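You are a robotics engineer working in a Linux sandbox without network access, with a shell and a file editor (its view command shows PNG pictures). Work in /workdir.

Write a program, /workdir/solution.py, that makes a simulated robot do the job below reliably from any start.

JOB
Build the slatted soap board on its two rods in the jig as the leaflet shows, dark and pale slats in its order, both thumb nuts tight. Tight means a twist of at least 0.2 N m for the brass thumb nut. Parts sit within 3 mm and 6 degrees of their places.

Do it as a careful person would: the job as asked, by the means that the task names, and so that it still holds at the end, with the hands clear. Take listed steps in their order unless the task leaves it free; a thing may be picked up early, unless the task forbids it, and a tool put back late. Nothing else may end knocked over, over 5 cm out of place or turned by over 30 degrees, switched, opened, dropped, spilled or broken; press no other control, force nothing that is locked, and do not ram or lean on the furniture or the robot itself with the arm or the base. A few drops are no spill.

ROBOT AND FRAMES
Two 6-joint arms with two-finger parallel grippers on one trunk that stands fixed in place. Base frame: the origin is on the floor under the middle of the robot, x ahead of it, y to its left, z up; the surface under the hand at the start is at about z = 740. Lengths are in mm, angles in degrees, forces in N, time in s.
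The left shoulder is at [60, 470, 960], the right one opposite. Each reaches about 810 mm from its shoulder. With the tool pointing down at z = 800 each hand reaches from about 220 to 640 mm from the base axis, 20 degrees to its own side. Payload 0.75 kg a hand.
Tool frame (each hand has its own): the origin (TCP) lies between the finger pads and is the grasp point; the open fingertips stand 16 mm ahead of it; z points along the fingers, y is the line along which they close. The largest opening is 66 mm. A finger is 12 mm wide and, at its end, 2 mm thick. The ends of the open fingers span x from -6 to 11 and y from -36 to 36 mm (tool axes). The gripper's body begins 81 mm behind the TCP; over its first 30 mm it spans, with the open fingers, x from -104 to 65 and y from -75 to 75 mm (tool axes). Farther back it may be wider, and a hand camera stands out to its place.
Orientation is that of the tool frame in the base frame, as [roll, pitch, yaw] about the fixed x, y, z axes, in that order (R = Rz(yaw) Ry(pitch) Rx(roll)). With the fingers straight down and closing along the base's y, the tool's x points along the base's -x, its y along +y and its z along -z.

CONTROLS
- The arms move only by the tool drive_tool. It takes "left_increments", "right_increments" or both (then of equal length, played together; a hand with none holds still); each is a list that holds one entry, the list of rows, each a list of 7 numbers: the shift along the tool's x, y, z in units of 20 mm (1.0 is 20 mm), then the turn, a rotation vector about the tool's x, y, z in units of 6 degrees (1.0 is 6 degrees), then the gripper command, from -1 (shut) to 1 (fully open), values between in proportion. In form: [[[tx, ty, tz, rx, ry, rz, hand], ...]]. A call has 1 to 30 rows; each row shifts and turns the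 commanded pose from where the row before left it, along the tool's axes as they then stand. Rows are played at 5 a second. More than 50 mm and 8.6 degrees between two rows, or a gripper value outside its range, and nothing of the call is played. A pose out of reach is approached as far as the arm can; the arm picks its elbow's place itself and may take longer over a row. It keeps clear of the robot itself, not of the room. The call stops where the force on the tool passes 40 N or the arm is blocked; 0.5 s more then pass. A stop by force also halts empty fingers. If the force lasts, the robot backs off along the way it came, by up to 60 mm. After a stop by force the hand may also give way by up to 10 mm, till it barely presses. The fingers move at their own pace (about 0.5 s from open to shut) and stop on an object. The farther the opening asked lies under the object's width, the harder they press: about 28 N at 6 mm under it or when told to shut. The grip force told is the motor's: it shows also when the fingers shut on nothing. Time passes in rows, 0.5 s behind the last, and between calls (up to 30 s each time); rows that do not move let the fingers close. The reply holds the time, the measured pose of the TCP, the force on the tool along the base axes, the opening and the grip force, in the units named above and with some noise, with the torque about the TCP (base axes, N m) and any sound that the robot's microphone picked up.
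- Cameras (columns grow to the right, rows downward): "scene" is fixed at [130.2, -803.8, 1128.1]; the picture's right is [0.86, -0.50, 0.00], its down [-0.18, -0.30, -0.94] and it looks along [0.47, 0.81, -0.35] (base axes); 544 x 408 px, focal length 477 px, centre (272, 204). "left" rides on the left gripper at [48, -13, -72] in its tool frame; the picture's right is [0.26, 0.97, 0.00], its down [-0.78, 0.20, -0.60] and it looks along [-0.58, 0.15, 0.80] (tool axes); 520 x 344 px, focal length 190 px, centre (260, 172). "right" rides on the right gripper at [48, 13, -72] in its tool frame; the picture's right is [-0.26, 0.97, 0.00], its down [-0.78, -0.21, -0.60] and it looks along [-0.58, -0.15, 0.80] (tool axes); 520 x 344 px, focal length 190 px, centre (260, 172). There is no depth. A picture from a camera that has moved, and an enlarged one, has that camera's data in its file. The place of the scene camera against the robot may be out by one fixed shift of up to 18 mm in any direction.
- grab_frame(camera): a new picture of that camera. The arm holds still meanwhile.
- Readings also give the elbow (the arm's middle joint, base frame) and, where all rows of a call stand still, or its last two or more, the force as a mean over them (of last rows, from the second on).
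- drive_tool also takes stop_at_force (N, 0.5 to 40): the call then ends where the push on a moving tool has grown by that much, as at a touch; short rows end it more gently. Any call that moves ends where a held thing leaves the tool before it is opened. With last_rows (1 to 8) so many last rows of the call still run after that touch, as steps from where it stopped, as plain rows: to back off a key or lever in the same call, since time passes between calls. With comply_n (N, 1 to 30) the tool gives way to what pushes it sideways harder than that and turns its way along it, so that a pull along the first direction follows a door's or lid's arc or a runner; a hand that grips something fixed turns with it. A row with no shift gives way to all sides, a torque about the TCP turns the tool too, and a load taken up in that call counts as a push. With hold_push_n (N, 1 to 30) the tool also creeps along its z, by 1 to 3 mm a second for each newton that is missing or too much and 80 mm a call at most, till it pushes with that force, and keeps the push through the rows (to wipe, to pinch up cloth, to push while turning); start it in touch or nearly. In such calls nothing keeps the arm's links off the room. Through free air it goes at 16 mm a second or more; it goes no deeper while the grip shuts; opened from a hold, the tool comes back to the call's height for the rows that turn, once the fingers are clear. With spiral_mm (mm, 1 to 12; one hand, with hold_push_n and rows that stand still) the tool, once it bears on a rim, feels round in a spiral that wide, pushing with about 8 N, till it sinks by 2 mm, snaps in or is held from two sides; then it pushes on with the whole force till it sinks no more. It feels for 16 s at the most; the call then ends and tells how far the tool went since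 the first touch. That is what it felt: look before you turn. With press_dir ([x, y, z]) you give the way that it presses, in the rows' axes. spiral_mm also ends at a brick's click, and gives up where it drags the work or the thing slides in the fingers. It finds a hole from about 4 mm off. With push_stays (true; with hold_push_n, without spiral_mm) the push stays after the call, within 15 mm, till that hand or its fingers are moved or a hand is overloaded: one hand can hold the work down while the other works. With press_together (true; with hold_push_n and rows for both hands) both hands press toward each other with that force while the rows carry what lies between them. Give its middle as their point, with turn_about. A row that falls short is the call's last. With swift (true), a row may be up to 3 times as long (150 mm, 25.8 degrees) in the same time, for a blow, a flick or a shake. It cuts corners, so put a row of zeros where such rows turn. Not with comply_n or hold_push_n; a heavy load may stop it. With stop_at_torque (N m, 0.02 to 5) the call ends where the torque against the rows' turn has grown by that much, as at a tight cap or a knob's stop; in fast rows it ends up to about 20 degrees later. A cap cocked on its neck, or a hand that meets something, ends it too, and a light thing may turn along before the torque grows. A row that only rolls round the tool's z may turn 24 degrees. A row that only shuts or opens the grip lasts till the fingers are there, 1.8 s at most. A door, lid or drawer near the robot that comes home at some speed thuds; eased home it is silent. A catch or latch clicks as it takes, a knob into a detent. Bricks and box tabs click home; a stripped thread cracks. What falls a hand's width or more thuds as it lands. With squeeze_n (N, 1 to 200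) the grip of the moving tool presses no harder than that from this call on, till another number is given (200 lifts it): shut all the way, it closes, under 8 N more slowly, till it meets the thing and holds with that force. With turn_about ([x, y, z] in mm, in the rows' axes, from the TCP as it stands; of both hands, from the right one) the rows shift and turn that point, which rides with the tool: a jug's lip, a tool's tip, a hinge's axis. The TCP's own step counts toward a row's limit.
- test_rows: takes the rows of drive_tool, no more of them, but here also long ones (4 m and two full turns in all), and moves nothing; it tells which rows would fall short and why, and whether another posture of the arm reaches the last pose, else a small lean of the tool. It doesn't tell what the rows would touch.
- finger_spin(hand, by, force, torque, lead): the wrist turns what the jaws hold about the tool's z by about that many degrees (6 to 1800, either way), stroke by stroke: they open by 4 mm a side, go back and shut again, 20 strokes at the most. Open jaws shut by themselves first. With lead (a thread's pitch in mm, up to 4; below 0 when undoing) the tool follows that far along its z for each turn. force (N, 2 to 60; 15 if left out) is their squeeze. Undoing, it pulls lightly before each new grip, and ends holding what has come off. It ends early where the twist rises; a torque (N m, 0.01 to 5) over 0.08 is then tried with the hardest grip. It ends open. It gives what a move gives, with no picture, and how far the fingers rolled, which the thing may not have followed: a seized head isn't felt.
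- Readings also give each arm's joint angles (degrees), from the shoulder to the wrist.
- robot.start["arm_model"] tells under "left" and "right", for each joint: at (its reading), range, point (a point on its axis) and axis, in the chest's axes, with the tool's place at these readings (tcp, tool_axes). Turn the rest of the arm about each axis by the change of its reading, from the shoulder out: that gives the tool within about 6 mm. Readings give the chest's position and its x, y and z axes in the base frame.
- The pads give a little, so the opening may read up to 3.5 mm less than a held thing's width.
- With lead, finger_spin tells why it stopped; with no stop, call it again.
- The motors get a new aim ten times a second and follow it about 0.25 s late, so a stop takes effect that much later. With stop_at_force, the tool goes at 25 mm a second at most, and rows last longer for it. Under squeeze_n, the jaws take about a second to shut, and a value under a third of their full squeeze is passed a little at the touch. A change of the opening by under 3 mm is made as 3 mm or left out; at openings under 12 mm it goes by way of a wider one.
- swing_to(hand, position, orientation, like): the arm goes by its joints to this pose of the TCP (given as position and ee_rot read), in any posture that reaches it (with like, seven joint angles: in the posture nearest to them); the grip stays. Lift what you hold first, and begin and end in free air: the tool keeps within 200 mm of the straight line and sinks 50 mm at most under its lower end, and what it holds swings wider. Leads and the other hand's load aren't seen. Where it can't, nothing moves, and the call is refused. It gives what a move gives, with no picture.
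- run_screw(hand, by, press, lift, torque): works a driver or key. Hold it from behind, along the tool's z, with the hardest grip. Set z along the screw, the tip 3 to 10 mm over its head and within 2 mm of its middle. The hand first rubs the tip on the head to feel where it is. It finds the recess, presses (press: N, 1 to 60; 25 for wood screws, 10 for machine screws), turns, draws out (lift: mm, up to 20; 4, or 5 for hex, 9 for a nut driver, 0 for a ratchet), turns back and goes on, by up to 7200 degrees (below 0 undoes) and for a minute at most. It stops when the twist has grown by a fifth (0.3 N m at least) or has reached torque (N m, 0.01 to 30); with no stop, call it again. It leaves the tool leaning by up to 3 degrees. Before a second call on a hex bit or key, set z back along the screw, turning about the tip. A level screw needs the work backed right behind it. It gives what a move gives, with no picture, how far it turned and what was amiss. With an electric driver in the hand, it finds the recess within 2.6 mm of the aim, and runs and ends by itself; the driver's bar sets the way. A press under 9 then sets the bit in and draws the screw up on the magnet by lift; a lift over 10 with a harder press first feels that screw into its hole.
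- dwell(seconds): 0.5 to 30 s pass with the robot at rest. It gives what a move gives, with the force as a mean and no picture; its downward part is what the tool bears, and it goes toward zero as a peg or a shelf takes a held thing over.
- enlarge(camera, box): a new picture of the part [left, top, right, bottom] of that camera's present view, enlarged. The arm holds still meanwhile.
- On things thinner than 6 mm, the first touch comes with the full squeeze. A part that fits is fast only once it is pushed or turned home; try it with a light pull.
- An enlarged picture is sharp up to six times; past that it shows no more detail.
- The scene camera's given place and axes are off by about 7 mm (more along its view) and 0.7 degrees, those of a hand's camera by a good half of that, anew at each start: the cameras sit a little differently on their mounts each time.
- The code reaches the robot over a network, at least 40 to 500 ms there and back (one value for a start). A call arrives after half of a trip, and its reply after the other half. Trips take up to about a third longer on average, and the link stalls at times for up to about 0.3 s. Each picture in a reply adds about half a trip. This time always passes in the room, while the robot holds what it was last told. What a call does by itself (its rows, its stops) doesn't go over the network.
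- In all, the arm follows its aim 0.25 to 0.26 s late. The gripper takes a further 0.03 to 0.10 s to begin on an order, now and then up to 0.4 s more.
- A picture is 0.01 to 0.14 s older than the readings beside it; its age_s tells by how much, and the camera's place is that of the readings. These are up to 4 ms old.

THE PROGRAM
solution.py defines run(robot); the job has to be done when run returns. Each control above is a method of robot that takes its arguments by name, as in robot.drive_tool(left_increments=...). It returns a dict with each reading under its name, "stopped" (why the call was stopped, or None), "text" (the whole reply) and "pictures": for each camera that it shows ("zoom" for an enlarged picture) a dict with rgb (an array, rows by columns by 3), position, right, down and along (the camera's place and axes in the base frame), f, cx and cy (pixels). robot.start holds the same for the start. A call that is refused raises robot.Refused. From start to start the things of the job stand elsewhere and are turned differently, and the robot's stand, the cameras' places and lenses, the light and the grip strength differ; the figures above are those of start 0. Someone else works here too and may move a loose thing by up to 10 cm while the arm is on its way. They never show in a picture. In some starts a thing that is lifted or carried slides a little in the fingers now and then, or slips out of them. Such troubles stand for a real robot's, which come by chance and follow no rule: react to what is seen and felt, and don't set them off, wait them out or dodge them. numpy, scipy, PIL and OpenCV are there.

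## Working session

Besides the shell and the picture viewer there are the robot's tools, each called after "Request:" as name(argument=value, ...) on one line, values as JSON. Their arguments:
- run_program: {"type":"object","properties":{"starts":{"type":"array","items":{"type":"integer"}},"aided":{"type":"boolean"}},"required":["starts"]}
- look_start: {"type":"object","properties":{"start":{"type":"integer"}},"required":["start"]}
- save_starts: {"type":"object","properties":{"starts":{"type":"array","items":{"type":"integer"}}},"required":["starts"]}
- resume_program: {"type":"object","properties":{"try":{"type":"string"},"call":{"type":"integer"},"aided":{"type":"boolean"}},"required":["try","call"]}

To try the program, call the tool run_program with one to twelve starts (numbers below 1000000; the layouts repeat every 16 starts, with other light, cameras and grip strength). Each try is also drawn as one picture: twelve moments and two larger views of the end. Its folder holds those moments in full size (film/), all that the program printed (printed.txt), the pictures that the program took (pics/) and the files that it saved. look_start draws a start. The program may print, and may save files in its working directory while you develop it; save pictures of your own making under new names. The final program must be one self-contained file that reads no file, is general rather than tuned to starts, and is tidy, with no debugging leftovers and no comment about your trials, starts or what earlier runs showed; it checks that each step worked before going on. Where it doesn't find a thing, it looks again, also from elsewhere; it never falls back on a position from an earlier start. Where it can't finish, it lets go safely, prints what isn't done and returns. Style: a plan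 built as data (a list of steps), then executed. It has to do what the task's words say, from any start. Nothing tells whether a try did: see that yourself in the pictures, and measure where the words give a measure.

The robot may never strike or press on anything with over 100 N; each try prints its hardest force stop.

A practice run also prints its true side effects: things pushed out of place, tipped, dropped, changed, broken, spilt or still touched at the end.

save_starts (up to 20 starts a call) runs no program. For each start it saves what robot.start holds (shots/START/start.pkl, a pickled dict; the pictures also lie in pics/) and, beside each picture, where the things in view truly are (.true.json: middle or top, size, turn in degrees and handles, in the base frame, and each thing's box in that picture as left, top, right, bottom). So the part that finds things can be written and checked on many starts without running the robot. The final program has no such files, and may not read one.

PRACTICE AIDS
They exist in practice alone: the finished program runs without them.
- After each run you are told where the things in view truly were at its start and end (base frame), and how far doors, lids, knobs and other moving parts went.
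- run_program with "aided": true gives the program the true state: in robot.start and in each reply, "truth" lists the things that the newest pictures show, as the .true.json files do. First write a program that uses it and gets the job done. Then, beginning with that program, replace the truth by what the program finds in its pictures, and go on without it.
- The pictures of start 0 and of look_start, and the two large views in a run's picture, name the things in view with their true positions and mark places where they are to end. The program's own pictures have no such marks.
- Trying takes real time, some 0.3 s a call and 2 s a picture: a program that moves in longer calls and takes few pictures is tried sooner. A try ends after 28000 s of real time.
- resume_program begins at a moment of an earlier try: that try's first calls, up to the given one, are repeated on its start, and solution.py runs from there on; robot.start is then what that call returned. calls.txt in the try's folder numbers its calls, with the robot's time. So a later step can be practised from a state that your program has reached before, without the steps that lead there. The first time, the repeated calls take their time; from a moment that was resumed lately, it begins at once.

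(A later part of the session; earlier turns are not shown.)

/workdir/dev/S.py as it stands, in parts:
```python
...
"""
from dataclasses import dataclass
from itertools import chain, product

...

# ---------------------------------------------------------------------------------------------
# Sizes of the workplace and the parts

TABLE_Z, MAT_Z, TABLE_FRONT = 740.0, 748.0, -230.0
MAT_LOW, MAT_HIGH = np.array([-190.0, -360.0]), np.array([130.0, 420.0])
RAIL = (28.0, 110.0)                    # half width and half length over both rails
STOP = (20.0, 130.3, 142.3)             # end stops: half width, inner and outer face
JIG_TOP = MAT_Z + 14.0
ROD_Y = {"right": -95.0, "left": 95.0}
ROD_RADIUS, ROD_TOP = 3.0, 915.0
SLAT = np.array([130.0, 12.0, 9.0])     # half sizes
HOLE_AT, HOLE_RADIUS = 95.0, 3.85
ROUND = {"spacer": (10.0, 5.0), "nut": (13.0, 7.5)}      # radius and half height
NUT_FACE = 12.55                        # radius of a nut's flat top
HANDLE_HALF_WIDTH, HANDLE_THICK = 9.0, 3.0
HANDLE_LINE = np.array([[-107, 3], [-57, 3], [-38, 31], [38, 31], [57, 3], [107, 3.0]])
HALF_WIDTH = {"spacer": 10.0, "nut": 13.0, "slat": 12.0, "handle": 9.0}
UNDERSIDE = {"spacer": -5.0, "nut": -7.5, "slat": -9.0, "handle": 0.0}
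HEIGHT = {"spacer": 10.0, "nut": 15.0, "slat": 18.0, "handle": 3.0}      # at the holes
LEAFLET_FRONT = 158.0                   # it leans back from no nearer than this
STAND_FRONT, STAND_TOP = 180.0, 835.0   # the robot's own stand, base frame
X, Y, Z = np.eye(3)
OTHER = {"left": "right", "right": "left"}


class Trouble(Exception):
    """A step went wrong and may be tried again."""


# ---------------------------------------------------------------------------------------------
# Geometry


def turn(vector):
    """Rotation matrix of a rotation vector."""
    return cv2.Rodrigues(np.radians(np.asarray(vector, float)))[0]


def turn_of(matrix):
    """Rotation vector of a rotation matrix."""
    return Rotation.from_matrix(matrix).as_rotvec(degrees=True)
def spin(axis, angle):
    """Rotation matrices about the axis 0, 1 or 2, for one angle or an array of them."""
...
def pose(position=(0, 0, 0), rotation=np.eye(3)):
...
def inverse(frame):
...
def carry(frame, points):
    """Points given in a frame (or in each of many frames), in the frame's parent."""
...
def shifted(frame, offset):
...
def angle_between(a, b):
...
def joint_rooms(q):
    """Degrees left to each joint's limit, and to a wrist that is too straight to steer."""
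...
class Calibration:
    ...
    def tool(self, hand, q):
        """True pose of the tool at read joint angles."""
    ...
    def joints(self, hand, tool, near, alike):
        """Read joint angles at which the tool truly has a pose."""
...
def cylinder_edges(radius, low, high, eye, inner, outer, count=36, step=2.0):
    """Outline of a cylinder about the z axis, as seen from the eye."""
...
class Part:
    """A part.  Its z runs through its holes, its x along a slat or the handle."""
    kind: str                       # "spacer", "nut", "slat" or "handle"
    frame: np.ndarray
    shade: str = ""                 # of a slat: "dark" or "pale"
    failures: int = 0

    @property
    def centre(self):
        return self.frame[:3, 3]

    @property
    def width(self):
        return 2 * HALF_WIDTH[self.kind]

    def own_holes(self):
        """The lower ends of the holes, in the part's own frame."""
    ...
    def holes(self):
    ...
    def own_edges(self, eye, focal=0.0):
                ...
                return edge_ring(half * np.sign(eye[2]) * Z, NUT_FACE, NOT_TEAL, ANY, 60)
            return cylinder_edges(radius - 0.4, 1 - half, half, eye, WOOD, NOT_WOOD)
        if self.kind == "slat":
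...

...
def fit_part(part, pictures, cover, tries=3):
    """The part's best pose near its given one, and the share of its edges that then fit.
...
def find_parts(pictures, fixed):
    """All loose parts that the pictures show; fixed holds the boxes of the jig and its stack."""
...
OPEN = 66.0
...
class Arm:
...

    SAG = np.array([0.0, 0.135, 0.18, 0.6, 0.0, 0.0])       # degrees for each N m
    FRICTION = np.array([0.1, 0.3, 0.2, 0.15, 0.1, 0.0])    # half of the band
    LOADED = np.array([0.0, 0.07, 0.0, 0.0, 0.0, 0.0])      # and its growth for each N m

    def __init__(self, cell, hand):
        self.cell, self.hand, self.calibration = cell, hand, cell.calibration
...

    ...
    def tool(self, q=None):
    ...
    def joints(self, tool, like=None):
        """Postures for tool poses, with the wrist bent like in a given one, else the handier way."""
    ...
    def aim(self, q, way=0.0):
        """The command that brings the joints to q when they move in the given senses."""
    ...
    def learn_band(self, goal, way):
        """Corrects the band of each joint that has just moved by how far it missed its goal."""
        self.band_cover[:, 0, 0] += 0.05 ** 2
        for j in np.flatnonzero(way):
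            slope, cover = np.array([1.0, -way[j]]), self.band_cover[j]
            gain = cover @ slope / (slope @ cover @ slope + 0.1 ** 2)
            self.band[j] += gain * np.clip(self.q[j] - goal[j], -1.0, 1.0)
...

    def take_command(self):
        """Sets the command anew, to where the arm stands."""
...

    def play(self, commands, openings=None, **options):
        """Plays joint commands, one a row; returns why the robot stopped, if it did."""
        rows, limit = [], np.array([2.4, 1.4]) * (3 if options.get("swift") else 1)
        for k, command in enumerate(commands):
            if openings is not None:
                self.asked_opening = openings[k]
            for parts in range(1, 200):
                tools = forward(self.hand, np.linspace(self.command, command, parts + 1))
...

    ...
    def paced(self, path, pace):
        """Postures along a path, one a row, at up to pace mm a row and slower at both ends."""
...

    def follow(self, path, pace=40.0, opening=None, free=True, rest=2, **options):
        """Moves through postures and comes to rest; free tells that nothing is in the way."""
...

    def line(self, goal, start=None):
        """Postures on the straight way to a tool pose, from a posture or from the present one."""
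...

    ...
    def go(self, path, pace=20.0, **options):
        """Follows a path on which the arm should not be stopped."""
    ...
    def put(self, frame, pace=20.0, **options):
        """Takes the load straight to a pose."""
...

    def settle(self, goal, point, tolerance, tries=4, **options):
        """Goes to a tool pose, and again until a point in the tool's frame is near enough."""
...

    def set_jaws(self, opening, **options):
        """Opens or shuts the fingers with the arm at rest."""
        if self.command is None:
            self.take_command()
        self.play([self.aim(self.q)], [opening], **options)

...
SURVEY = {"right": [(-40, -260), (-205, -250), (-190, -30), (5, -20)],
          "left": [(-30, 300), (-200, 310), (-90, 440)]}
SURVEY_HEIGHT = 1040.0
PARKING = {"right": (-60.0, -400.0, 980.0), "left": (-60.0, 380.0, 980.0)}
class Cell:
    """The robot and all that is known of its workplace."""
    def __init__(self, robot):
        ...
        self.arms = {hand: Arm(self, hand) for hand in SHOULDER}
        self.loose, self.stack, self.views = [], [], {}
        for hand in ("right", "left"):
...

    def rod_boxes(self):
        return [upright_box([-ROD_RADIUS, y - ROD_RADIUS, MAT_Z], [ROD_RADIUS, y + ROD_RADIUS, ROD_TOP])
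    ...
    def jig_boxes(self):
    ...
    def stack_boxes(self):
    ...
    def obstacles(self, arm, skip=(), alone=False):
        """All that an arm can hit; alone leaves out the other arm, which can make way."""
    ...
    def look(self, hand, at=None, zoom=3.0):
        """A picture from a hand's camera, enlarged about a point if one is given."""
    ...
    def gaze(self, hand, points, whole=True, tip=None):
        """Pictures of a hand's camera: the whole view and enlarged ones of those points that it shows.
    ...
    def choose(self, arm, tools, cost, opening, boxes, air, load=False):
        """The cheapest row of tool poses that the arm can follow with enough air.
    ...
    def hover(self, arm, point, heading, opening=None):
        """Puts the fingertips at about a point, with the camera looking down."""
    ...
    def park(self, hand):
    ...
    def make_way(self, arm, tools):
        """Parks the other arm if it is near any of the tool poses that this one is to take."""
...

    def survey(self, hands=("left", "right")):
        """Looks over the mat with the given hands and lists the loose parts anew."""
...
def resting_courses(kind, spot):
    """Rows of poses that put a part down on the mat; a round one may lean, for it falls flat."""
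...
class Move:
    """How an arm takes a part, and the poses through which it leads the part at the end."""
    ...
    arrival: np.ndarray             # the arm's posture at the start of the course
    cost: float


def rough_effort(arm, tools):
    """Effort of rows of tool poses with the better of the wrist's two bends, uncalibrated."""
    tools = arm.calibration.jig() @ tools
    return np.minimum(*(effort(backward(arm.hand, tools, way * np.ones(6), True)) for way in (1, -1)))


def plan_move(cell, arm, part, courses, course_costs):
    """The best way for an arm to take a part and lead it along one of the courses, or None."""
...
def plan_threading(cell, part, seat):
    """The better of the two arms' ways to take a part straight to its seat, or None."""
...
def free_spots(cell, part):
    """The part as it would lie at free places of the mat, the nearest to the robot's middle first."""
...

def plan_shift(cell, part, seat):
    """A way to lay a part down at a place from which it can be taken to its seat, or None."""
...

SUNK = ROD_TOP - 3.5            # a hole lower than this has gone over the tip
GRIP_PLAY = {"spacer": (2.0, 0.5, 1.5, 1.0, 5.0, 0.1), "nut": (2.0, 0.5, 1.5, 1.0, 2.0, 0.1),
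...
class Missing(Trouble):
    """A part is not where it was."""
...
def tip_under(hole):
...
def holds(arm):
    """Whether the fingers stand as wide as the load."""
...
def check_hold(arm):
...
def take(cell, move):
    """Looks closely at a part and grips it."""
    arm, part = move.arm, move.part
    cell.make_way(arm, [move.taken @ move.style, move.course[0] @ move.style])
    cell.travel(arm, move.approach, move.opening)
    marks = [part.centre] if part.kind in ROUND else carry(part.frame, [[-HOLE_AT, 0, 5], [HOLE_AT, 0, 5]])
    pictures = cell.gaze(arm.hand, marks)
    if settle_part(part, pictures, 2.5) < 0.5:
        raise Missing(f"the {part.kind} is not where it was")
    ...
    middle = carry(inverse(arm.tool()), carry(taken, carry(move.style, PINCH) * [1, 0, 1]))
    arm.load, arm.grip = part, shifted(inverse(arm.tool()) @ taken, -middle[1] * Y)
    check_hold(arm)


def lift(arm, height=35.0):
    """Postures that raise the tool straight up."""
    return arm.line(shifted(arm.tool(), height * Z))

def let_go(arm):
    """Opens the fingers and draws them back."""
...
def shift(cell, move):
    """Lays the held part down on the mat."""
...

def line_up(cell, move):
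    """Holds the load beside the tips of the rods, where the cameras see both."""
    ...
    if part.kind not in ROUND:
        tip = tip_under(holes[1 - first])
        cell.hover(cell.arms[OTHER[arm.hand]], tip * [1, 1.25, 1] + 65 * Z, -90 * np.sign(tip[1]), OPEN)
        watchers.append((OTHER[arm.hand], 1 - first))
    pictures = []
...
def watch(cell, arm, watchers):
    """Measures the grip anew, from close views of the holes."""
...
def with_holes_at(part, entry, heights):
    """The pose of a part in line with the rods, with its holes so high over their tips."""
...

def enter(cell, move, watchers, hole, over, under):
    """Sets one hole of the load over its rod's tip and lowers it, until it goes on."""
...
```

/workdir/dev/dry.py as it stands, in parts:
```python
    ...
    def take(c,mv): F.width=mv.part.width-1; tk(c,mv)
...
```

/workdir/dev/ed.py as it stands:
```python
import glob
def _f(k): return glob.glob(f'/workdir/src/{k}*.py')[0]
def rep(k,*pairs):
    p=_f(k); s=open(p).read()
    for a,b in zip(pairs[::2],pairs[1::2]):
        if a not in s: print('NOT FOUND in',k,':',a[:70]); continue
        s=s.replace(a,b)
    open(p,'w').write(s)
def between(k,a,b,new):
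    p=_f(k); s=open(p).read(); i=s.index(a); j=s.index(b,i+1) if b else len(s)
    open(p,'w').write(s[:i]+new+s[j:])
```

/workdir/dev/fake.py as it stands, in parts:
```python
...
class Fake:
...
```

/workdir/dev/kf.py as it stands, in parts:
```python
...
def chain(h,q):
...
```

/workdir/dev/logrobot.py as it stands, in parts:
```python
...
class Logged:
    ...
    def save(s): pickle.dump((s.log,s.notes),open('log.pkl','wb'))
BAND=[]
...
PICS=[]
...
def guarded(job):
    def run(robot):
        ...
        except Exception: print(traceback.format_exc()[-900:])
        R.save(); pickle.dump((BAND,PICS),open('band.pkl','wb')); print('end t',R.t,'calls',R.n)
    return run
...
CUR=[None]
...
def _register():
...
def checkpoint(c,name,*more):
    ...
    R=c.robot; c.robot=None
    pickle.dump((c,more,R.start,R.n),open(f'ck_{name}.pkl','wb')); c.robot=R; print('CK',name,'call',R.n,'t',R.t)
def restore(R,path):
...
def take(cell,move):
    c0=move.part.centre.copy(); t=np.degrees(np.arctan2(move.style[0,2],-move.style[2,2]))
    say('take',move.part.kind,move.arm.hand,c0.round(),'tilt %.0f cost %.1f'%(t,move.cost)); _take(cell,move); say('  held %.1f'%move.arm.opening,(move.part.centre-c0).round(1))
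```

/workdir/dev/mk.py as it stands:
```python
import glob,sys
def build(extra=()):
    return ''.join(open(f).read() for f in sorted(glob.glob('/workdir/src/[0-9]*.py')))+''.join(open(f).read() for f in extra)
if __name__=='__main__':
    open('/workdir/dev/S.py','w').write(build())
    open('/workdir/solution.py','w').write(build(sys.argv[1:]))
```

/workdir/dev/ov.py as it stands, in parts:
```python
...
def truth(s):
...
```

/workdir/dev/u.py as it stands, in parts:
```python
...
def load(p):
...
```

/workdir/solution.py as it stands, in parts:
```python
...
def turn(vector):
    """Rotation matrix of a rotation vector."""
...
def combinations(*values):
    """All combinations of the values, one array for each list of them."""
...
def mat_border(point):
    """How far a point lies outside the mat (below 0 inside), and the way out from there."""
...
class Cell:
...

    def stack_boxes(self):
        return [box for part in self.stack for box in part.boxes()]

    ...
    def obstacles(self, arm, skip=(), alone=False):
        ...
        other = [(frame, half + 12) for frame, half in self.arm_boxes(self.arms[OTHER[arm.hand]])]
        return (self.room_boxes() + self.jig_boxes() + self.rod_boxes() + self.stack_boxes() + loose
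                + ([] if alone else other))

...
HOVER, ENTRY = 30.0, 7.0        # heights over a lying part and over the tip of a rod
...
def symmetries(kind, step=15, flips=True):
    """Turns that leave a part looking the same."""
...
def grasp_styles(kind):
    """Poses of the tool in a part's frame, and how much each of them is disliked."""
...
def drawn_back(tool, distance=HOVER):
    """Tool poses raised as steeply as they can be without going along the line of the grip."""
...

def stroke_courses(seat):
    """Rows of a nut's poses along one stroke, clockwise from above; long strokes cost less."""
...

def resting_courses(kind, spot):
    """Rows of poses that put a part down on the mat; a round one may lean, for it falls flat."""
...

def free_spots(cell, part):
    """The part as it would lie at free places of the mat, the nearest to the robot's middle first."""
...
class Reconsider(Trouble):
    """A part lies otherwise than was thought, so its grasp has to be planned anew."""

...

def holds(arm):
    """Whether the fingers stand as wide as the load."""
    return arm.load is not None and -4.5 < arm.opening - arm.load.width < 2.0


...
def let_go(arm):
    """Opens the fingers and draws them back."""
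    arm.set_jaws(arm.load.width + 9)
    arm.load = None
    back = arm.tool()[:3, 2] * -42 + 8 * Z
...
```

```bash
cd /workdir/dev; cat > p1.py <<'E'
from ed import *
rep('10','"nut": (13.0, 7.5)}','"nut": (13.0, 7.0)}','"nut": -7.5,','"nut": -7.0,','"nut": 15.0, "slat": 18.0','"nut": 14.0, "slat": 18.0',
 'NUT_FACE = 12.55                        # radius of a nut\'s flat top','NUT_FACE, NUT_COLLAR = 12.55, 4.0       # radius of a nut\'s flat top, height of its collar\nPITCH = 1.5')
rep('40','cylinder_edges(radius - 0.4, 1 - half, half, eye','cylinder_edges(radius - 0.4, NUT_COLLAR - half, half, eye','    failures: int = 0\n','')
rep('50','FRICTION = np.array([0.1, 0.3, 0.2, 0.15, 0.1, 0.0])    # half of the band','FRICTION = np.array([0.15, 0.3, 0.28, 0.17, 0.1, 0.12]) # half of the band',
'''    LOADED = np.array([0.0, 0.07, 0.0, 0.0, 0.0, 0.0])      # and its growth for each N m
''','''    LOADED = np.array([0.0, 0.07, 0.0, 0.0, 0.0, 0.0])      # and its growth for each N m
    SCATTER = np.array([0.05, 0.1, 0.12, 0.25, 0.2, 0.25])  # of where a joint comes to rest
''',
'''        self.band_cover[:, 0, 0] += 0.05 ** 2
''','''        self.band_cover += np.diag([0.04, 0.025]) ** 2
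''','slope @ cover @ slope + 0.1 ** 2)','slope @ cover @ slope + self.SCATTER[j] ** 2)')
between('50','    def follow(','    def line(','''    def steer(self, postures):
        """Commands that lead through postures, and the senses in which the joints last move."""
        if self.command is None:
            self.take_command()
        turning, way, commands = self.q, np.zeros(6), []
        for q in postures:
            way = np.where(np.abs(q - turning) > 0.04, np.sign(q - turning), way)
            turning = np.where((np.abs(q - turning) > 0.04) | (way * (q - turning) > 0), q, turning)
            commands.append(self.aim(q, way))
        return commands, way

    def follow(self, path, pace=40.0, opening=None, free=True, **options):
        """Moves through postures and comes to rest; free tells that nothing is in the way.

        A new opening is taken halfway.
        """
        commands, way = self.steer(self.paced(np.vstack([self.q, path]), pace))
        half = len(commands) // 2
        commands += [commands[-1], commands[-1], self.aim(path[-1])]
        openings = [self.asked_opening] * half + [opening or self.asked_opening] * (len(commands) - half)
        stopped = self.play(commands, openings, **options)
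        if free and not stopped:
            self.learn_band(path[-1], way)
        return stopped

''')
rep('50','''    def play(self, commands, openings=None, **options):''','''    def play(self, commands, openings, **options):''',
'''        for k, command in enumerate(commands):
            if openings is not None:
                self.asked_opening = openings[k]
''','''        for command, self.asked_opening in zip(commands, openings):
''','rows, limit = [], np.array([2.4, 1.4]) * (3 if options.get("swift") else 1)','rows, limit = [], np.array([2.4, 1.4])',
'''    def set_jaws(self, opening, **options):
        """Opens or shuts the fingers with the arm at rest."""
        if self.command is None:
            self.take_command()
        self.play([self.aim(self.q)], [opening], **options)''','''    def set_jaws(self, opening):
        """Opens or shuts the fingers with the arm at rest."""
        self.play(self.steer([self.q])[0], [opening])''','def settle(self, goal, point, tolerance, tries=4','def settle(self, goal, point, tolerance, tries=3')
rep('60','self.loose, self.stack, self.views = [], [], {}','self.loose, self.stack = [], []\n        self.setbacks = []          # places at which a part could not be taken')
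between('60','    def survey(',None,'''    def survey(self):
        """Looks over the mat, each time from slightly other places, and lists the loose parts anew."""
        aside, pictures = SURVEY_ASIDE[self.surveys % len(SURVEY_ASIDE)], []
        self.surveys += 1
        for hand in ("left", "right"):
            self.park(OTHER[hand])
            for place in SURVEY[hand]:
                self.hover(self.arms[hand], np.r_[np.add(place, aside), SURVEY_HEIGHT], 0, OPEN)
                pictures.append(self.look(hand))
        self.loose = find_parts(pictures, self.jig_boxes() + self.rod_boxes() + self.stack_boxes())
''')
rep('60','SURVEY_HEIGHT = 1040.0','SURVEY_HEIGHT, SURVEY_ASIDE = 942.0, [(0, 0), (-20, 30), (-5, -35)]','self.loose, self.stack = [], []','self.loose, self.stack, self.surveys = [], [], 0')
rep('70','''    cost: float

''','''    cost: float

    @property
    def handy(self):
        """Whether the hand's camera looks down on a round part, as it does on the others."""
        return self.part.kind not in ROUND or 0.33 < self.style[0, 2] < 0.83

''')
between('70','def plan_shift(',None,'''def plan_shift(cell, part, seat, stack=None):
    """A way to lay a part down where it is handy for its seat, or None.

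    stack is what will be on the rods by the time that it is needed.
    """
    later = copy(cell)
    later.stack, later.loose = stack or cell.stack, [other for other in cell.loose if other is not part]
    for spot in free_spots(cell, part)[:8]:
        courses = resting_courses(part.kind, spot.frame)
        moves = [plan_move(cell, arm, part, *courses) for arm in cell.arms.values()]
        onward = any(moves) and plan_threading(later, spot, seat)
        if onward and onward.handy:
            return min(filter(None, moves), key=lambda move: move.cost)
    return None


def plan_laying(cell, arm):
    """A way to lay down what an arm holds, or None."""
    boxes = cell.obstacles(arm, alone=True)
    for spot in free_spots(cell, arm.load):
        courses, costs = resting_courses(spot.kind, spot.frame)
        best = cell.choose(arm, courses @ inverse(arm.grip), costs, spot.width + 8, boxes, 0.0)
        if best:
            return Move(arm, arm.load, arm.load.frame, inverse(arm.grip), arm.opening, arm.q,
                        courses[best[0]], best[1], 0.0)
    return None
''')
rep('10','from dataclasses import dataclass','from copy import copy\nfrom dataclasses import dataclass')
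rep('80','''    pictures = cell.gaze(arm.hand, marks)
    if settle_part''','''    cell.setbacks.append(part.centre.copy())
    pictures = cell.gaze(arm.hand, marks)
    if settle_part''','''-middle[1] * Y)
    check_hold(arm)
''','''-middle[1] * Y)
    check_hold(arm)
    cell.setbacks.pop()
''','''    arm, part = move.arm, move.part
    cell.travel(arm, arm.joints(move.course[0] @ inverse(arm.grip), move.arrival), lead=lift(arm))''','''    arm, part = move.arm, move.part
    cell.make_way(arm, [move.course[0] @ move.style])
    cell.travel(arm, arm.joints(move.course[0] @ inverse(arm.grip), move.arrival), lead=lift(arm))''',
'''    """Postures that raise the tool straight up."""
    return arm.line(shifted(arm.tool(), height * Z))''','''    """Postures that raise the tool straight up, as far as the arm can."""
    path = arm.joints(pose(np.linspace(0, height, 8)[:, None] * Z) @ arm.tool(), arm.q)
    return path[np.cumprod(joint_rooms(path).min(1) > -7) > 0]''')
between('80','def enter(',None,'''def is_on(part, hole):
    """Whether a hole of the load has gone over the tip of its rod."""
    miss = part.holes()[hole] - tip_under(part.holes()[hole])
    depth, play = (-0.7, 1.8) if part.kind == "nut" else (SUNK, 4.0)
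    return miss[2] < -depth and np.hypot(miss[0], miss[1]) < play


def enter(cell, move, watchers, hole, over, under):
    """Sets one hole of the load over its rod's tip and lowers it, until it goes on."""
    arm, part, entry = move.arm, move.part, move.course[0]
    alone = hole == watchers[0][1]
    for aside in TAPS:
        aside = entry[:3, :2] @ aside * (part.kind != "nut")
        high, low = (shifted(with_holes_at(part, entry, heights), aside) for heights in (over, under))
        arm.settle(high @ inverse(arm.grip), carry(arm.grip, part.own_holes()[hole]), 1.0, free=alone)
        arm.put(low, 8.0, free=False)
        watch(cell, arm, watchers)
        if is_on(part, hole):
            return
        rise = ROD_TOP + over[hole] - part.holes()[hole, 2]
        arm.put(shifted(part.frame, rise * Z) if alone else high, free=False)
    raise Trouble(f"the {part.kind} does not go on the rod")


def rests_at(cell, part, hands):
    """Whether the cameras of the hands, one for each hole, show a part in its place."""
    tops = part.holes() + HEIGHT[part.kind] * Z
    pictures = [picture for hand, hole in hands for picture in cell.gaze(hand, [tops[hole]])]
    frame, share = fit_part(part, pictures, np.diag([1.5, 1.5, 2.0, 2.0, 1.0, 0.5]) ** 2)
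    return share > 0.55 and np.abs(carry(frame, part.own_holes()) - part.holes()).max() < 3.0


def confirm_seat(cell, part, watchers):
    """Looks whether a part that was let go on the rods has its place, if need be from elsewhere."""
    if not rests_at(cell, part, watchers):
        watchers = [("left" if hole[1] > 0 else "right", k) for k, hole in enumerate(part.holes())]
        for hand, hole in watchers:
            spot_from_above(cell, hand, part.holes()[hole])
        if not rests_at(cell, part, watchers):
            raise Missing(f"the {part.kind} has not come to its place")
    cell.stack.append(part)


def thread(cell, move, seat):
    """Puts the held spacer, slat or handle on the rods, leads it down and lets it go."""
    arm, part = move.arm, move.part
    watchers = line_up(cell, move)
    first = watchers[0][1]
    try:
        if part.kind in ROUND:
            enter(cell, move, watchers, first, [4.0], [-8.0])
        else:
            order = 1 - 2 * first
            enter(cell, move, watchers, first, [4.0, 16.0][::order], [-7.0, 5.0][::order])
            enter(cell, move, watchers, 1 - first, [-7.0, 5.0][::order], [-7.5, -7.5])
        arm.put(move.course[-1], 22.0, free=False)
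    except Trouble:
        if holds(arm) and part.holes()[:, 2].max() > ROD_TOP - 2 * SUNK:
            raise
    let_go(arm)
    part.frame = pose(seat[:3, 3], move.course[-1][:3, :3])
    confirm_seat(cell, part, watchers)


def stroke_path(move, grip, depth):
    """Postures that turn a nut clockwise by one stroke, with its underside so far below the tip."""
    first, last = move.course[[0, -1]]
    turns = spin(2, np.linspace(0, -angle_between(first[:3, 0], last[:3, 0]), 25))
    return move.arm.joints(shifted(first, -depth * Z) @ pose(rotation=turns) @ inverse(grip), move.arrival)


def twist(arm, path):
    """Turns the gripped nut until it resists; returns whether it did, and how far the hand turned."""
    before = arm.tool()
    stopped = arm.play(arm.steer(arm.paced(np.vstack([arm.q, path[1:]]), 44.0))[0], repeat(0.0),
                       stop_at_torque=TWIST)
    if stopped and "torque" not in stopped:
        raise Trouble(f"the {arm.hand} arm was stopped: {stopped}")
    return bool(stopped), -turn_of(arm.tool()[:3, :3] @ before[:3, :3].T)[2]


def regrip(arm, path):
    """Opens the fingers, goes back along a stroke and shuts them on the nut again."""
    start = np.abs(path - arm.q).max(1).argmin()
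    back = arm.steer([arm.q, *arm.paced(np.vstack([arm.q, path[start::-1]]), 44.0)])[0]
    wide = 2 * HALF_WIDTH["nut"] + 13
    stopped = arm.play(back[:1] + back + back[-1:] * 2, [wide] * (len(back) + 2) + [0.0])
    if stopped or abs(arm.opening - 2 * HALF_WIDTH["nut"] + 1) > 3.5:
        raise Missing("the nut is not between the fingers")


def screw(cell, move, seat):
    """Sets the held nut on its rod and turns it, stroke by stroke, until it is tight."""
    arm, part = move.arm, move.part
    watchers = line_up(cell, move)
    enter(cell, move, watchers, 0, [4.0], [-4.0])
    travel, grip = ROD_TOP - seat[2, 3] - UNDERSIDE["nut"], arm.grip
    turned, resisted = 0.0, 0
    while resisted < 2:
        if turned > 2 * 360 * travel / PITCH:
            raise Trouble("the nut does not get tight")
        path = stroke_path(move, grip, min(CAUGHT + PITCH * turned / 360, travel) + 1.0)
        if turned:
            regrip(arm, path)
        stopped, angle = twist(arm, path)
        turned, resisted = turned + max(angle, 1.0), resisted + 1 if stopped else 0
        grip = inverse(move.style)
    let_go(arm)
    part.frame = seat
    confirm_seat(cell, part, watchers)
''')
rep('80','SUNK = ROD_TOP - 3.5            # a hole lower than this has gone over the tip','''SUNK, CAUGHT = 3.5, 1.2         # how far under the tip a hole is surely on, and a nut's thread takes
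TAPS = ((0, 0), (0, 0), (0, 1.3), (0, -1.3), (1.3, 0), (-1.3, 0))
TWIST = 0.3                     # N m''',
'''        tip = tip_under(holes[1 - first])
        cell.hover(cell.arms[OTHER[arm.hand]], tip * [1, 1.25, 1] + 65 * Z, -90 * np.sign(tip[1]), OPEN)
''','''        spot_from_above(cell, OTHER[arm.hand], holes[1 - first])
''','def line_up(cell, move):','''def spot_from_above(cell, hand, hole):
    """Brings a hand's camera over the rod that belongs to a hole."""
    tip = tip_under(hole)
    cell.hover(cell.arms[hand], tip * [1, 1.25, 1] + 65 * Z, -90 * np.sign(tip[1]), OPEN)


def line_up(cell, move):''')
rep('10','import chain, product','import chain, product, repeat')
open('/workdir/src/90_job.py','w').write('''

# ---------------------------------------------------------------------------------------------
# The job

SLAT_ORDER = ("pale", "dark", "dark", "pale", "dark")       # on the dark slat that lies in the jig
ATTEMPTS = 7


def assembly():
    """The parts in their seats, in the leaflet's order."""
    parts, level, across = [], MAT_Z + HEIGHT["slat"], spin(2, 90)
    layers = [layer for shade in SLAT_ORDER for layer in (("spacer", ""), ("slat", shade))]
    for kind, shade in layers + [("handle", ""), ("nut", "")]:
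        for y in ROD_Y.values() if kind in ROUND else [0.0]:
            parts.append(Part(kind, pose([0, y, level - UNDERSIDE[kind]], across), shade))
        level += HEIGHT[kind]
    return parts


def from_jig(part):
    return np.hypot(part.centre[0], max(abs(part.centre[1]) - SLAT[0], 0))


def look_around(cell):
    cell.survey()


def clear_jig(cell):
    """Moves the parts aside that the growing stack would shut in."""
    seats = assembly()
    for part in [part for part in cell.loose if from_jig(part) < 90]:
        last = max(k for k, seat in enumerate(seats) if seat.kind == part.kind)
        later = copy(cell)
        later.stack = seats[:last]
        move = plan_threading(later, part, seats[last].frame)
        if not (move and move.handy):
            move = plan_shift(cell, part, seats[last].frame, later.stack)
            if move and not cell.failures(part):
                take(cell, move)
                shift(cell, move)


def fetch(cell, seat):
    """Takes a part for a seat; one that lies awkwardly is first laid down at a better place."""
    parts = [part for part in cell.loose if (part.kind, part.shade) == (seat.kind, seat.shade)]
    parts.sort(key=lambda part: (cell.failures(part), part.awkward, from_jig(part)))
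    for _, alike in groupby(parts, cell.failures):
        moves = {}
        for part in alike:
            move = moves[part] = plan_threading(cell, part, seat.frame)
            part.awkward = not (move and move.handy)
            if not part.awkward:
                take(cell, move)
                return move
        for part, move in moves.items():
            detour = plan_shift(cell, part, seat.frame)
            if detour:
                take(cell, detour)
                shift(cell, detour)
                move = plan_threading(cell, part, seat.frame)
            if move:
                take(cell, move)
                return move
    raise Missing(f"no {seat.kind} is to be had")


def fit(cell, seat):
    thread(cell, fetch(cell, seat), seat.frame)


def fasten(cell, seat):
    screw(cell, fetch(cell, seat), seat.frame)


def retire(cell):
    for hand in cell.arms:
        cell.park(hand)


def empty_hands(cell):
    """Lays down what the hands hold and draws them back from what they have lost."""
    for arm in cell.arms.values():
        move = holds(arm) and plan_laying(cell, arm)
        if move:
            shift(cell, move)
        elif arm.load:
            let_go(arm)


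@dataclass
class Step:
    text: str
    action: object
    arguments: tuple = ()


def seat_step(seat):
    rod = {y: f"the {side} rod" for side, y in ROD_Y.items()}.get(seat.centre[1], "both rods")
    name = f"{seat.shade} {seat.kind}".strip()
    if seat.kind == "nut":
        return Step(f"screw a thumb nut tight on {rod}", fasten, (seat,))
    return Step(f"put a {name} on {rod} at {seat.centre[2]:.0f} mm", fit, (seat,))


PLAN = [Step("find the parts", look_around),
        Step("move aside what the stack would shut in", clear_jig),
        *map(seat_step, assembly()),
        Step("draw the hands clear", retire)]


def carry_out(cell, step):
    """Tries a step until it has worked; returns whether it has."""
    lost = False
    for _ in range(ATTEMPTS):
        try:
            if lost:
                empty_hands(cell)
                cell.survey()
            step.action(cell, *step.arguments)
            return True
        except Trouble as trouble:
            print(f"{step.text}: {trouble}")
            lost = not isinstance(trouble, Reconsider)
    return False


def run(robot):
    cell = Cell(robot)
    for index, step in enumerate(PLAN):
        if not carry_out(cell, step):
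            for ending in (empty_hands, retire):
                with suppress(Trouble):
                    ending(cell)
            print("Not done: " + "; ".join(step.text for step in PLAN[index:]))
            return
    print("The soap board is built and both thumb nuts are tight.")
''')
rep('10','from copy import copy','from contextlib import suppress\nfrom copy import copy','import chain, product','import chain, groupby, product')
rep('40','''    shade: str = ""                 # of a slat: "dark" or "pale"
''','''    shade: str = ""                 # of a slat: "dark" or "pale"
    awkward: bool = False           # whether it was last found to lie badly for the hands
''')
rep('60','''    def rod_boxes(self):''','''    def failures(self, part):
        return sum(np.linalg.norm(place - part.centre) < 15 for place in self.setbacks)

    def rod_boxes(self):''')
E
python3 p1.py; cat fake.py dry.py
```

```text
"""kinematic stand-in robot for dry runs: no physics, pictures are blank"""
import numpy as np,pickle
from S import *
class Fake:
    class Refused(Exception): pass
    def __init__(s,n):
        s.start=pickle.load(open(f'/workdir/shots/{n}/start.pkl','rb')); s.q={h:read_joints(h,s.start) for h in SHOULDER}; s.cmd={h:forward(h,s.q[h]) for h in s.q}; s.op={h:66. for h in s.q}; s.t=0
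        s.lens={h:inverse(s.cmd[h])@Picture(s.start['pictures'][h]).told for h in s.q}; s.block=None
    def held(s,h): return s.width
    width=0
    def reply(s):
        r={'stopped':None,'time_s':round(s.t,1),'text':''}
        for h,q in s.q.items():
            T=forward(h,q); r[h+'_position']=T[:3,3]; r[h+'_ee_rot']=Rotation.from_matrix(T[:3,:3]).as_euler('xyz',degrees=True); r[h+'_opening']=s.op[h]; r[h+'_contact_force']=[0,0,0]; r[h+'_wrist_torque']=[0,0,0]; r[h+'_joint angles']=np.insert(q*JOINT_SIGN[h],2,0)
        return r
    def step(s,h):
        c=backward(h,s.cmd[h],s.q[h]); assert np.isfinite(c).all(),'unreachable'
        mid=c+Arm.SAG*gravity_torque(h,c); F=Arm.FRICTION+Arm.LOADED*np.abs(gravity_torque(h,c)); s.q[h]=np.clip(s.q[h],mid-F,mid+F)
    def swing_to(s,hand,position,orientation,like):
        s.cmd[hand]=pose(position,Rotation.from_euler('xyz',orientation,degrees=True).as_matrix()); s.step(hand); s.t+=1.5; return s.reply()
    def drive_tool(s,**k):
        for h in s.q:
            for r in k.get(h+'_increments',[[]])[0]:
                r=np.array(r); s.cmd[h]=s.cmd[h]@pose(r[:3]*20,turn(r[3:6]*6)); s.step(h); s.t+=.2; s.op[h]=max((r[6]+1)*33,s.held(h))
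        s.t+=.8; return s.reply()
    def grab_frame(s,camera):
        if camera=='scene': return {'pictures':{},'stopped':None}
        C=forward(camera,s.q[camera])@s.lens[camera]; d=dict(s.start['pictures'][camera]); s.t+=.5
        d.update(rgb=np.full_like(d['rgb'],128),position=C[:3,3],right=C[:3,0],down=C[:3,1],along=C[:3,2]); return {'pictures':{camera:d,'zoom':d},'stopped':None}
    def enlarge(s,camera,box): return s.grab_frame(camera)
import sys,importlib.util,os
from fake import *
sp=importlib.util.spec_from_file_location('sol','/workdir/solution.py'); m=importlib.util.module_from_spec(sp); sys.modules['sol']=m; sp.loader.exec_module(m)
import ov,tcal
def true_parts(n):
    off=np.r_[np.add([528,-100],tcal.SHIFT[n%16]),0]; out=[]
    for t in ov.truth(n):
        k={'slat s':'spacer','brass ':'nut','steel ':'handle'}.get(t['name'][:6],'slat'); c=t['centre']-off-[0,0,15*(k=='handle')]
        if k in ROUND: o=mat_border(c)[1]; Rm=spin(2,np.degrees(np.arctan2(o[1],o[0])))@spin(1,t['tilt'])
        else: Rm=spin(2,t['yaw'])@spin(0,-t['tilt'])
        out.append(m.Part(k,pose(c,Rm),t['name'][:4] if k=='slat' else ''))
    return out
def with_nuts(n):
    P=true_parts(n); f=f'/workdir/runs/007_start{n%16}/log.pkl'
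    P=[p for p in P if p.kind!='nut']
    if os.path.exists(f): return P+[m.Part(k,fr,sh) for k,sh,fr in pickle.load(open(f,'rb'))[1][0][1] if k=='nut']
    return P+[m.Part('nut',pose([x,y,755.5])) for x,y in ((-20,-345),(70,-200))]
if __name__=='__main__':
  os.chdir('/tmp'); tk=m.take
  for n in map(int,sys.argv[1:]):
    F=Fake(n); P=with_nuts(n)
    def take(c,mv): F.width=mv.part.width-1; tk(c,mv)
    m.take=take; m.find_parts=lambda *a:P; m.settle_part=lambda *a:1.; m.fit_part=lambda p,*a,**k:(p.frame,1.); m.run(F)
```

```bash
cd /workdir/dev; cat > p2.py <<'E'
from ed import *
between('70','def stroke_courses(','def resting_courses(','''def stroke_courses(seat, strokes):
    """Rows of a nut's poses along one stroke, clockwise from above; long strokes cost less."""
    heading, stroke = combinations(range(0, 360, 10), strokes)
    turns = spin(2, heading[:, None] + stroke[:, None] * np.linspace(0.5, -0.5, 7))
    return seat @ pose(rotation=turns), 240 / stroke - 240 / max(strokes)


def threading_courses(kind, seat):
    """Rows of a part's poses from over the rods to where it is let go; low ones cost less."""
    entry = ROD_TOP + ENTRY - seat[2, 3] - UNDERSIDE[kind]
    if kind == "nut":
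        return stroke_courses(shifted(seat, (entry - ENTRY) * Z), (45, 30))
    turned = seat @ symmetries(kind, 10, flips=False)
    drops = [drop for drop in (2, 15, 30, 45, 60) if drop < max(entry - 30, 3)]
    return (np.concatenate([pose(np.linspace(entry, drop, 3)[:, None] * Z) @ turned[:, None]
                            for drop in drops]), np.repeat(drops, len(turned)) / 20)


''')
rep('70','''def free_spots(''','''def plan_strokes(cell, nut, seat):
    """The arm, the grasp and the longest stroke for turning a nut that is on its rod."""
    courses, costs = stroke_courses(seat, (130, 110, 95, 80, 70, 60, 50, 40, 30))
    styles, style_costs = grasp_styles("nut")
    usable = (style_costs < 2.2) & (styles[:, 0, 2] > 0)
    styles, costs = styles[usable], (costs[:, None] + style_costs[usable] / 2).ravel()
    tools = (courses[:, None] @ styles[:, None]).reshape(-1, 7, 4, 4)
    tools = np.concatenate([drawn_back(tools[:, :1]), tools], 1)
    moves, opening = [], nut.width + 13
    for arm in cell.arms.values():
        best = cell.choose(arm, tools, costs, opening, cell.obstacles(arm, [nut], alone=True), 1.0)
        if best:
            course, style = courses[best[0] // len(styles)], styles[best[0] % len(styles)]
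            moves.append(Move(arm, nut, course[0], style, opening, best[1], course, best[1], costs[best[0]]))
    if not moves:
        raise Trouble("no arm can turn the nut")
    return min(moves, key=lambda move: move.cost)


def free_spots(''')
rep('60','''    def stack_boxes(self):
        return [box for part in self.stack for box in part.boxes()]''','''    def stack_boxes(self, skip=()):
        return [box for part in self.stack if part not in skip for box in part.boxes()]''','self.rod_boxes() + self.stack_boxes() + loose\n                + (','self.rod_boxes() + self.stack_boxes(skip)\n                + loose + (')
rep('80','''    arm.set_jaws(arm.load.width + 9)
''','''    arm.set_jaws(min(arm.opening + 11, OPEN))
''')
between('80','def stroke_path(',None,'''def stroke_path(move, grip, centre):
    """Postures that turn a nut at a place clockwise by one stroke."""
    first, last = move.course[[0, -1], :3, :3]
    turns = spin(2, np.linspace(0, -angle_between(first[:, 0], last[:, 0]), 25)) @ first
    return move.arm.joints(pose(centre - BEARING * Z, turns) @ inverse(grip), move.arrival)


def twist(arm, path):
    """Turns the gripped nut along a stroke; returns how far, and whether it resisted."""
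    before = arm.tool()
    stopped = arm.play(arm.steer(arm.paced(np.vstack([arm.q, path[1:]]), 44.0))[0], repeat(0.0),
                       stop_at_torque=TWIST)
    if stopped and "torque" not in stopped:
        raise Trouble(f"the {arm.hand} arm was stopped: {stopped}")
    return -turn_of(arm.tool()[:3, :3] @ before[:3, :3].T)[2], bool(stopped)


def regrip(move, path):
    """Opens the fingers, goes back to the start of a stroke and shuts them on the nut."""
    arm = move.arm
    nearest = np.abs(path - arm.q).max(1).argmin()
    back = arm.steer([arm.q, *arm.paced(np.vstack([arm.q, path[nearest::-1]]), 44.0)])[0]
    stopped = arm.play(back[:1] + back + back[-1:] * 2, [move.opening] * (len(back) + 2) + [0.0])
    if stopped or not grips(arm, move.part):
        raise Reconsider("the nut is not between the fingers")


def start_nut(cell, move):
    """Sets the held nut on its rod and gives it a first turn."""
    arm, nut = move.arm, move.part
    watchers = line_up(cell, move)
    enter(cell, move, watchers, 0, [4.0], [-4.0])
    caught = shifted(move.course[0], -CAUGHT * Z)
    with suppress(Trouble):
        twist(arm, stroke_path(move, arm.grip, caught[:3, 3]))
    let_go(arm)
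    nut.frame = caught
    confirm_seat(cell, nut, watchers)


def turn_tight(cell, move, seat):
    """Turns a nut down its thread, stroke by stroke, until it resists in two strokes running."""
    arm, nut = move.arm, move.part
    cell.make_way(arm, move.course @ move.style)
    cell.travel(arm, move.approach, move.opening)
    if not rests_at(cell, nut, [(arm.hand, 0)]):
        raise Reconsider("the nut cannot be made out on its rod")
    turned, resisted = 0.0, 0
    try:
        arm.go(arm.line(pose(nut.centre, move.taken[:3, :3]) @ move.style))
        while resisted < 2:
            if turned > 2 * 360 * (ROD_TOP - seat[2, 3] - UNDERSIDE["nut"]) / PITCH:
                raise Reconsider("the nut does not get tight")
            path = stroke_path(move, inverse(move.style), nut.centre)
            regrip(move, path)
            angle, stopped = twist(arm, path)
            turned, resisted = turned + max(angle, 10.0), resisted + 1 if stopped else 0
            nut.centre[2] = max(nut.centre[2] - PITCH * angle / 360, seat[2, 3])
    finally:
        let_go(arm)
    nut.frame = seat.copy()
    if not rests_at(cell, nut, [(arm.hand, 0)]):
        raise Reconsider("the nut has not come down to its place")
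''')
rep('80','''def holds(arm):
    """Whether the fingers stand as wide as the load."""
    return arm.load is not None and -4.5 < arm.opening - arm.load.width < 2.0
''','''def grips(arm, part):
    """Whether the fingers stand as wide as a part."""
    return -4.5 < arm.opening - part.width < 2.0


def holds(arm):
    return arm.load is not None and grips(arm, arm.load)
''','TWIST = 0.3                     # N m','TWIST, BEARING = 0.3, 1.0       # N m at which a nut counts as tight; mm by which the hand bears on it',
'''    """A part lies otherwise than was thought, so its grasp has to be planned anew."""''','''    """A step has to be planned anew, but nothing has got lost."""''')
rep('90','''def fasten(cell, seat):
    screw(cell, fetch(cell, seat), seat.frame)
''','''def put_on(cell, seat):
    start_nut(cell, fetch(cell, seat))


def tighten(cell, seat):
    nut = min(cell.stack, key=lambda part: (part.kind != "nut", np.linalg.norm(part.centre - seat.centre)))
    turn_tight(cell, plan_strokes(cell, nut, seat.frame), seat.frame)
''','*map(seat_step, assembly()),','*chain(*map(steps_for, assembly())),')
between('90','def seat_step(','PLAN =','''def steps_for(seat):
    rod = {y: f"the {side} rod" for side, y in ROD_Y.items()}.get(seat.centre[1], "both rods")
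    if seat.kind == "nut":
        return [Step(f"put a thumb nut on {rod}", put_on, (seat,)),
                Step(f"turn the thumb nut on {rod} tight", tighten, (seat,))]
    name = f"{seat.shade} {seat.kind}".strip()
    return [Step(f"put a {name} on {rod} at {seat.centre[2]:.0f} mm", fit, (seat,))]


''')
E
python3 p2.py
cat > full.py <<'E'

_run=run
_co=carry_out
import os
FIRST=[0]
def carry_out(cell,step):
    k=[s is step for s in PLAN].index(True)
    if k>=FIRST[0]: checkpoint(cell,str(k))
    say('STEP',k,step.text); return _co(cell,step)
_cp=checkpoint
def checkpoint(c,name,*more):
    _register(); R=c.robot; c.robot=None
    pickle.dump((c,more,None,R.n),open(f'ck_{name}.pkl','wb')); c.robot=R; LOG.append(f'CK {name} call {R.n}')
    if not os.path.exists('start.pkl'): pickle.dump(R.start,open('start.pkl','wb'))
LOG=[]
def say(*a): LOG.append(' '.join(['%.0f #%d'%(CUR[0].t,CUR[0].n),*map(str,a)]))
_print=print
def print(*a): say('!!',*a); _print('%.0f'%CUR[0].t,*a)
_sv=Cell.survey
def _survey(self):
    _sv(self); n=[sum(p.kind==k for p in self.loose) for k in('slat','handle','nut','spacer')]
    say('survey',n,[(p.kind[:2]+p.shade[:1],*p.centre.round().astype(int).tolist()) for p in self.loose])
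Cell.survey=_survey
_sp=settle_part
def settle_part(part,pictures,doubt):
    s=_sp(part,pictures,doubt)
    if any(p.f>300 for p in pictures): say('  close fit',part.kind,'%.2f'%s,part.centre.round(1),'lean %.0f'%angle_between(part.frame[:3,2],Z))
    return s
_ra=rests_at
LAST=[None]
_fp2=fit_part
def fit_part(*a,**k):
    LAST[0]=_fp2(*a,**k); return LAST[0]
def rests_at(cell,part,hands):
    ok=_ra(cell,part,hands); f,s=LAST[0]; say('  rests',part.kind,ok,'%.2f'%s,(carry(f,part.own_holes())-part.holes()).round(1).tolist()); return ok
_tw=twist
def twist(arm,path):
    a,s=_tw(arm,path); r=arm.cell.reply
    say('  twist %.0f'%a,s,r['stopped'],'F',r[arm.hand+'_contact_force'],'T',r[arm.hand+'_wrist_torque'],'open',arm.opening,'off',(arm.tool()-arm.tool(path[-1]))[:3,3].round(1)); return a,s
_sh=shift
def shift(cell,move): say('  shift to',move.course[-1][:3,3].round()); _sh(cell,move)
_ps=plan_strokes
def plan_strokes(*a):
    m=_ps(*a); say('  strokes',m.arm.hand,'%.0f'%angle_between(m.course[0,:3,0],m.course[-1,:3,0]),'tilt %.0f'%np.degrees(np.arcsin(m.style[0,2]))); return m
def job(R):
    _run(R)
def run(robot):
    R=Logged(robot)
    try: job(R)
    except Exception: print(traceback.format_exc()[-900:])
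    for n,(name,k,r) in enumerate(R.log):
        for line in r.get('text','').split('\n'):
            if any(w in line for w in('thud','crack','sound','click')) : print('call',n+1,line[:150])
    R.save(); pickle.dump((BAND,PICS),open('band.pkl','wb')); open('log.txt','w').write('\n'.join(LOG)+'\n')
E
python3 mk.py logrobot.py full.py
cat > dry.py <<'E'
import sys,importlib.util,os,time
from fake import *
sp=importlib.util.spec_from_file_location('sol','/workdir/solution.py'); m=importlib.util.module_from_spec(sp); sys.modules['sol']=m; sp.loader.exec_module(m)
import ov,tcal
def true_parts(n):
    off=np.r_[np.add([528,-100],tcal.SHIFT[n%16]),0]; out=[]
    for t in ov.truth(n):
        k={'slat s':'spacer','brass ':'nut','steel ':'handle'}.get(t['name'][:6],'slat'); c=t['centre']-off-[0,0,15*(k=='handle')]
        if k in ROUND: o=mat_border(c)[1]; Rm=spin(2,np.degrees(np.arctan2(o[1],o[0])))@spin(1,t['tilt'])
        else: Rm=spin(2,t['yaw'])@spin(0,-t['tilt'])
        out.append(m.Part(k,pose(c,Rm),t['name'][:4] if k=='slat' else ''))
    return out
def with_nuts(n):
    P=true_parts(n); f=f'/workdir/runs/007_start{n%16}/log.pkl'
    P=[p for p in P if p.kind!='nut']
    if os.path.exists(f): return P+[m.Part(k,fr,sh) for k,sh,fr in pickle.load(open(f,'rb'))[1][0][1] if k=='nut']
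    return P+[m.Part('nut',pose([x,y,755.])) for x,y in ((-20,-345),(70,-200))]
if __name__=='__main__':
  os.makedirs('/tmp/dry',exist_ok=True); os.chdir('/tmp/dry'); tk=m.take; tw=m._tw; tt=m.turn_tight
  m.checkpoint=lambda *a:None
  for n in map(int,sys.argv[1:]):
    F=Fake(n); P=with_nuts(n); N=[0]; m.LOG.clear(); t0=time.time()
    def take(c,mv): F.width=mv.part.width-1; tk(c,mv)
    def twist(arm,path):
        N[0]+=1; return tw(arm,path)[0],N[0]>4
    def turn_tight(*a): N[0]=0; tt(*a)
    m._tw=twist; m.turn_tight=turn_tight
    m.take=take; m.find_parts=lambda *a:P; m._sp=lambda *a:1.; m._fp=lambda p,*a,**k:(p.frame,1.); m.run(F)
    os.rename('log.txt',f'log{n}.txt'); print('start',n,'t',F.t,'cpu',time.time()-t0)
    for l in m.LOG:
        if 'strokes' in l or 'shift' in l or ('take' in l and not ' tilt 38 ' in l and ' spacer' in l): print('   ',l)
E
timeout 550 python3 dry.py 0 11
```

```text
(no output)
```

```bash
cd /workdir/dev; ls /tmp/dry; cat > /tmp/prof.py <<'E'
import sys,signal,traceback,cProfile,pstats,runpy
sys.path.insert(0,'/workdir/dev'); sys.argv=['dry.py','0']
def h(*a): traceback.print_stack(limit=14); raise SystemExit
signal.signal(signal.SIGALRM,h); signal.alarm(100)
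pr=cProfile.Profile(); pr.enable()
try: runpy.run_path('/workdir/dev/dry.py',run_name='__main__')
except SystemExit: pass
pr.disable(); pstats.Stats(pr).sort_stats('cumtime').print_stats(30)
E
timeout 200 python3 -u /tmp/prof.py 2>&1 | cut -c1-150 | tail -70
```

```text
band.pkl
log.pkl
log0.txt
  File "/workdir/solution.py", line 1966, in fit
    thread(cell, fetch(cell, seat), seat.frame)
  File "/workdir/solution.py", line 1817, in thread
    watchers = line_up(cell, move)
  File "/workdir/solution.py", line 1750, in line_up
    pictures += cell.gaze(hand, [0.6 * (holes[hole] + HEIGHT[part.kind] * Z) + 0.4 * tip], tip=tip)
  File "/workdir/solution.py", line 1335, in gaze
    pictures, view = [self.look(hand)] if whole else [], self.view(hand)
  File "/workdir/solution.py", line 1323, in look
    return self.interpret(hand, self.call("grab_frame", camera=hand)["pictures"][hand])
  File "/workdir/solution.py", line 2064, in _interp
    p=_it(self,hand,data); a=self.arms[hand]
  File "/workdir/solution.py", line 1308, in interpret
    self.calibration.absorb(picture, arm.q, arm.opening, self.landmarks, self.cover_up)
  File "/workdir/solution.py", line 621, in absorb
    state, self.cover, counts = best_fit(self.state, self.cover, observe)
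  File "/workdir/solution.py", line 449, in best_fit
    state, left, counts = fit_edges(prior, cover, observe, guess)
  File "/workdir/solution.py", line 418, in fit_edges
    slopes = edge_slopes(picture, edges, sight.pivot) @ sight.motion
  File "/workdir/solution.py", line 388, in edge_slopes
    normal, local = edge_normals(picture, edges)[2], picture.local(edges[:, :3])
  File "/workdir/solution.py", line 357, in edge_normals
    pixels = picture.project(points)
  File "/workdir/solution.py", line 272, in project
    return self.centre + self.f * local[..., :2] / np.maximum(local[..., 2:], 1.0)
  File "/tmp/prof.py", line 3, in h
    def h(*a): traceback.print_stack(limit=14); raise SystemExit
         90832993 function calls (90811945 primitive calls) in 99.995 seconds

   Ordered by: cumulative time
   List reduced from 2626 to 30 due to restriction <30>

   ncalls  tottime  percall  cumtime  percall filename:lineno(function)
        1    0.000    0.000  100.002  100.002 <frozen runpy>:269(run_path)
    397/2    0.004    0.000  100.000   50.000 {built-in method builtins.exec}
        1    0.000    0.000  100.000  100.000 <frozen runpy>:91(_run_module_code)
        1    0.000    0.000  100.000  100.000 <frozen runpy>:65(_run_code)
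        1    0.000    0.000  100.000  100.000 /workdir/dev/dry.py:1(<module>)
        1    0.000    0.000   99.549   99.549 /workdir/solution.py:2160(run)
        1    0.000    0.000   99.549   99.549 /workdir/solution.py:2158(job)
        1    0.000    0.000   99.549   99.549 /workdir/solution.py:2031(run)
        9    0.000    0.000   99.346   11.038 /workdir/solution.py:2119(carry_out)
        9    0.000    0.000   99.346   11.038 /workdir/solution.py:2015(carry_out)
       38    0.086    0.002   66.804    1.758 /workdir/solution.py:1513(plan_move)
    11931    0.338    0.000   65.500    0.005 /workdir/solution.py:1351(choose)
        1    0.000    0.000   59.711   59.711 /workdir/solution.py:1926(clear_jig)
        1    0.000    0.000   52.653   52.653 /workdir/solution.py:1591(plan_shift)
    12011    0.158    0.000   48.439    0.004 /workdir/solution.py:1277(clearance)
        7    0.000    0.000   36.642    5.235 /workdir/solution.py:1965(fit)
       68    0.001    0.000   29.352    0.432 /workdir/solution.py:2063(_interp)
       68    0.001    0.000   29.351    0.432 /workdir/solution.py:1306(interpret)
       66    0.001    0.000   29.276    0.444 /workdir/solution.py:1320(look)
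       68    0.002    0.000   29.142    0.429 /workdir/solution.py:592(absorb)
       68    0.017    0.000   28.624    0.421 /workdir/solution.py:444(best_fit)
      393    0.757    0.002   28.581    0.073 /workdir/solution.py:406(fit_edges)
    12012    9.528    0.001   27.833    0.002 /workdir/solution.py:1150(distances)
       36    0.001    0.000   26.726    0.742 /workdir/solution.py:1330(gaze)
        7    0.004    0.001   22.015    3.145 /workdir/solution.py:1814(thread)
    71828    0.445    0.000   20.118    0.000 /workdir/solution.py:549(bias)
     2813    0.210    0.000   19.025    0.007 /workdir/solution.py:602(observe)
    75237    2.143    0.000   17.754    0.000 /workdir/solution.py:185(gravity_torque)
  2742400   17.420    0.000   17.420    0.000 {method 'reduce' of 'numpy.ufunc' objects}
    24037    0.018    0.000   17.157    0.001 /workdir/solution.py:980(joints)
```

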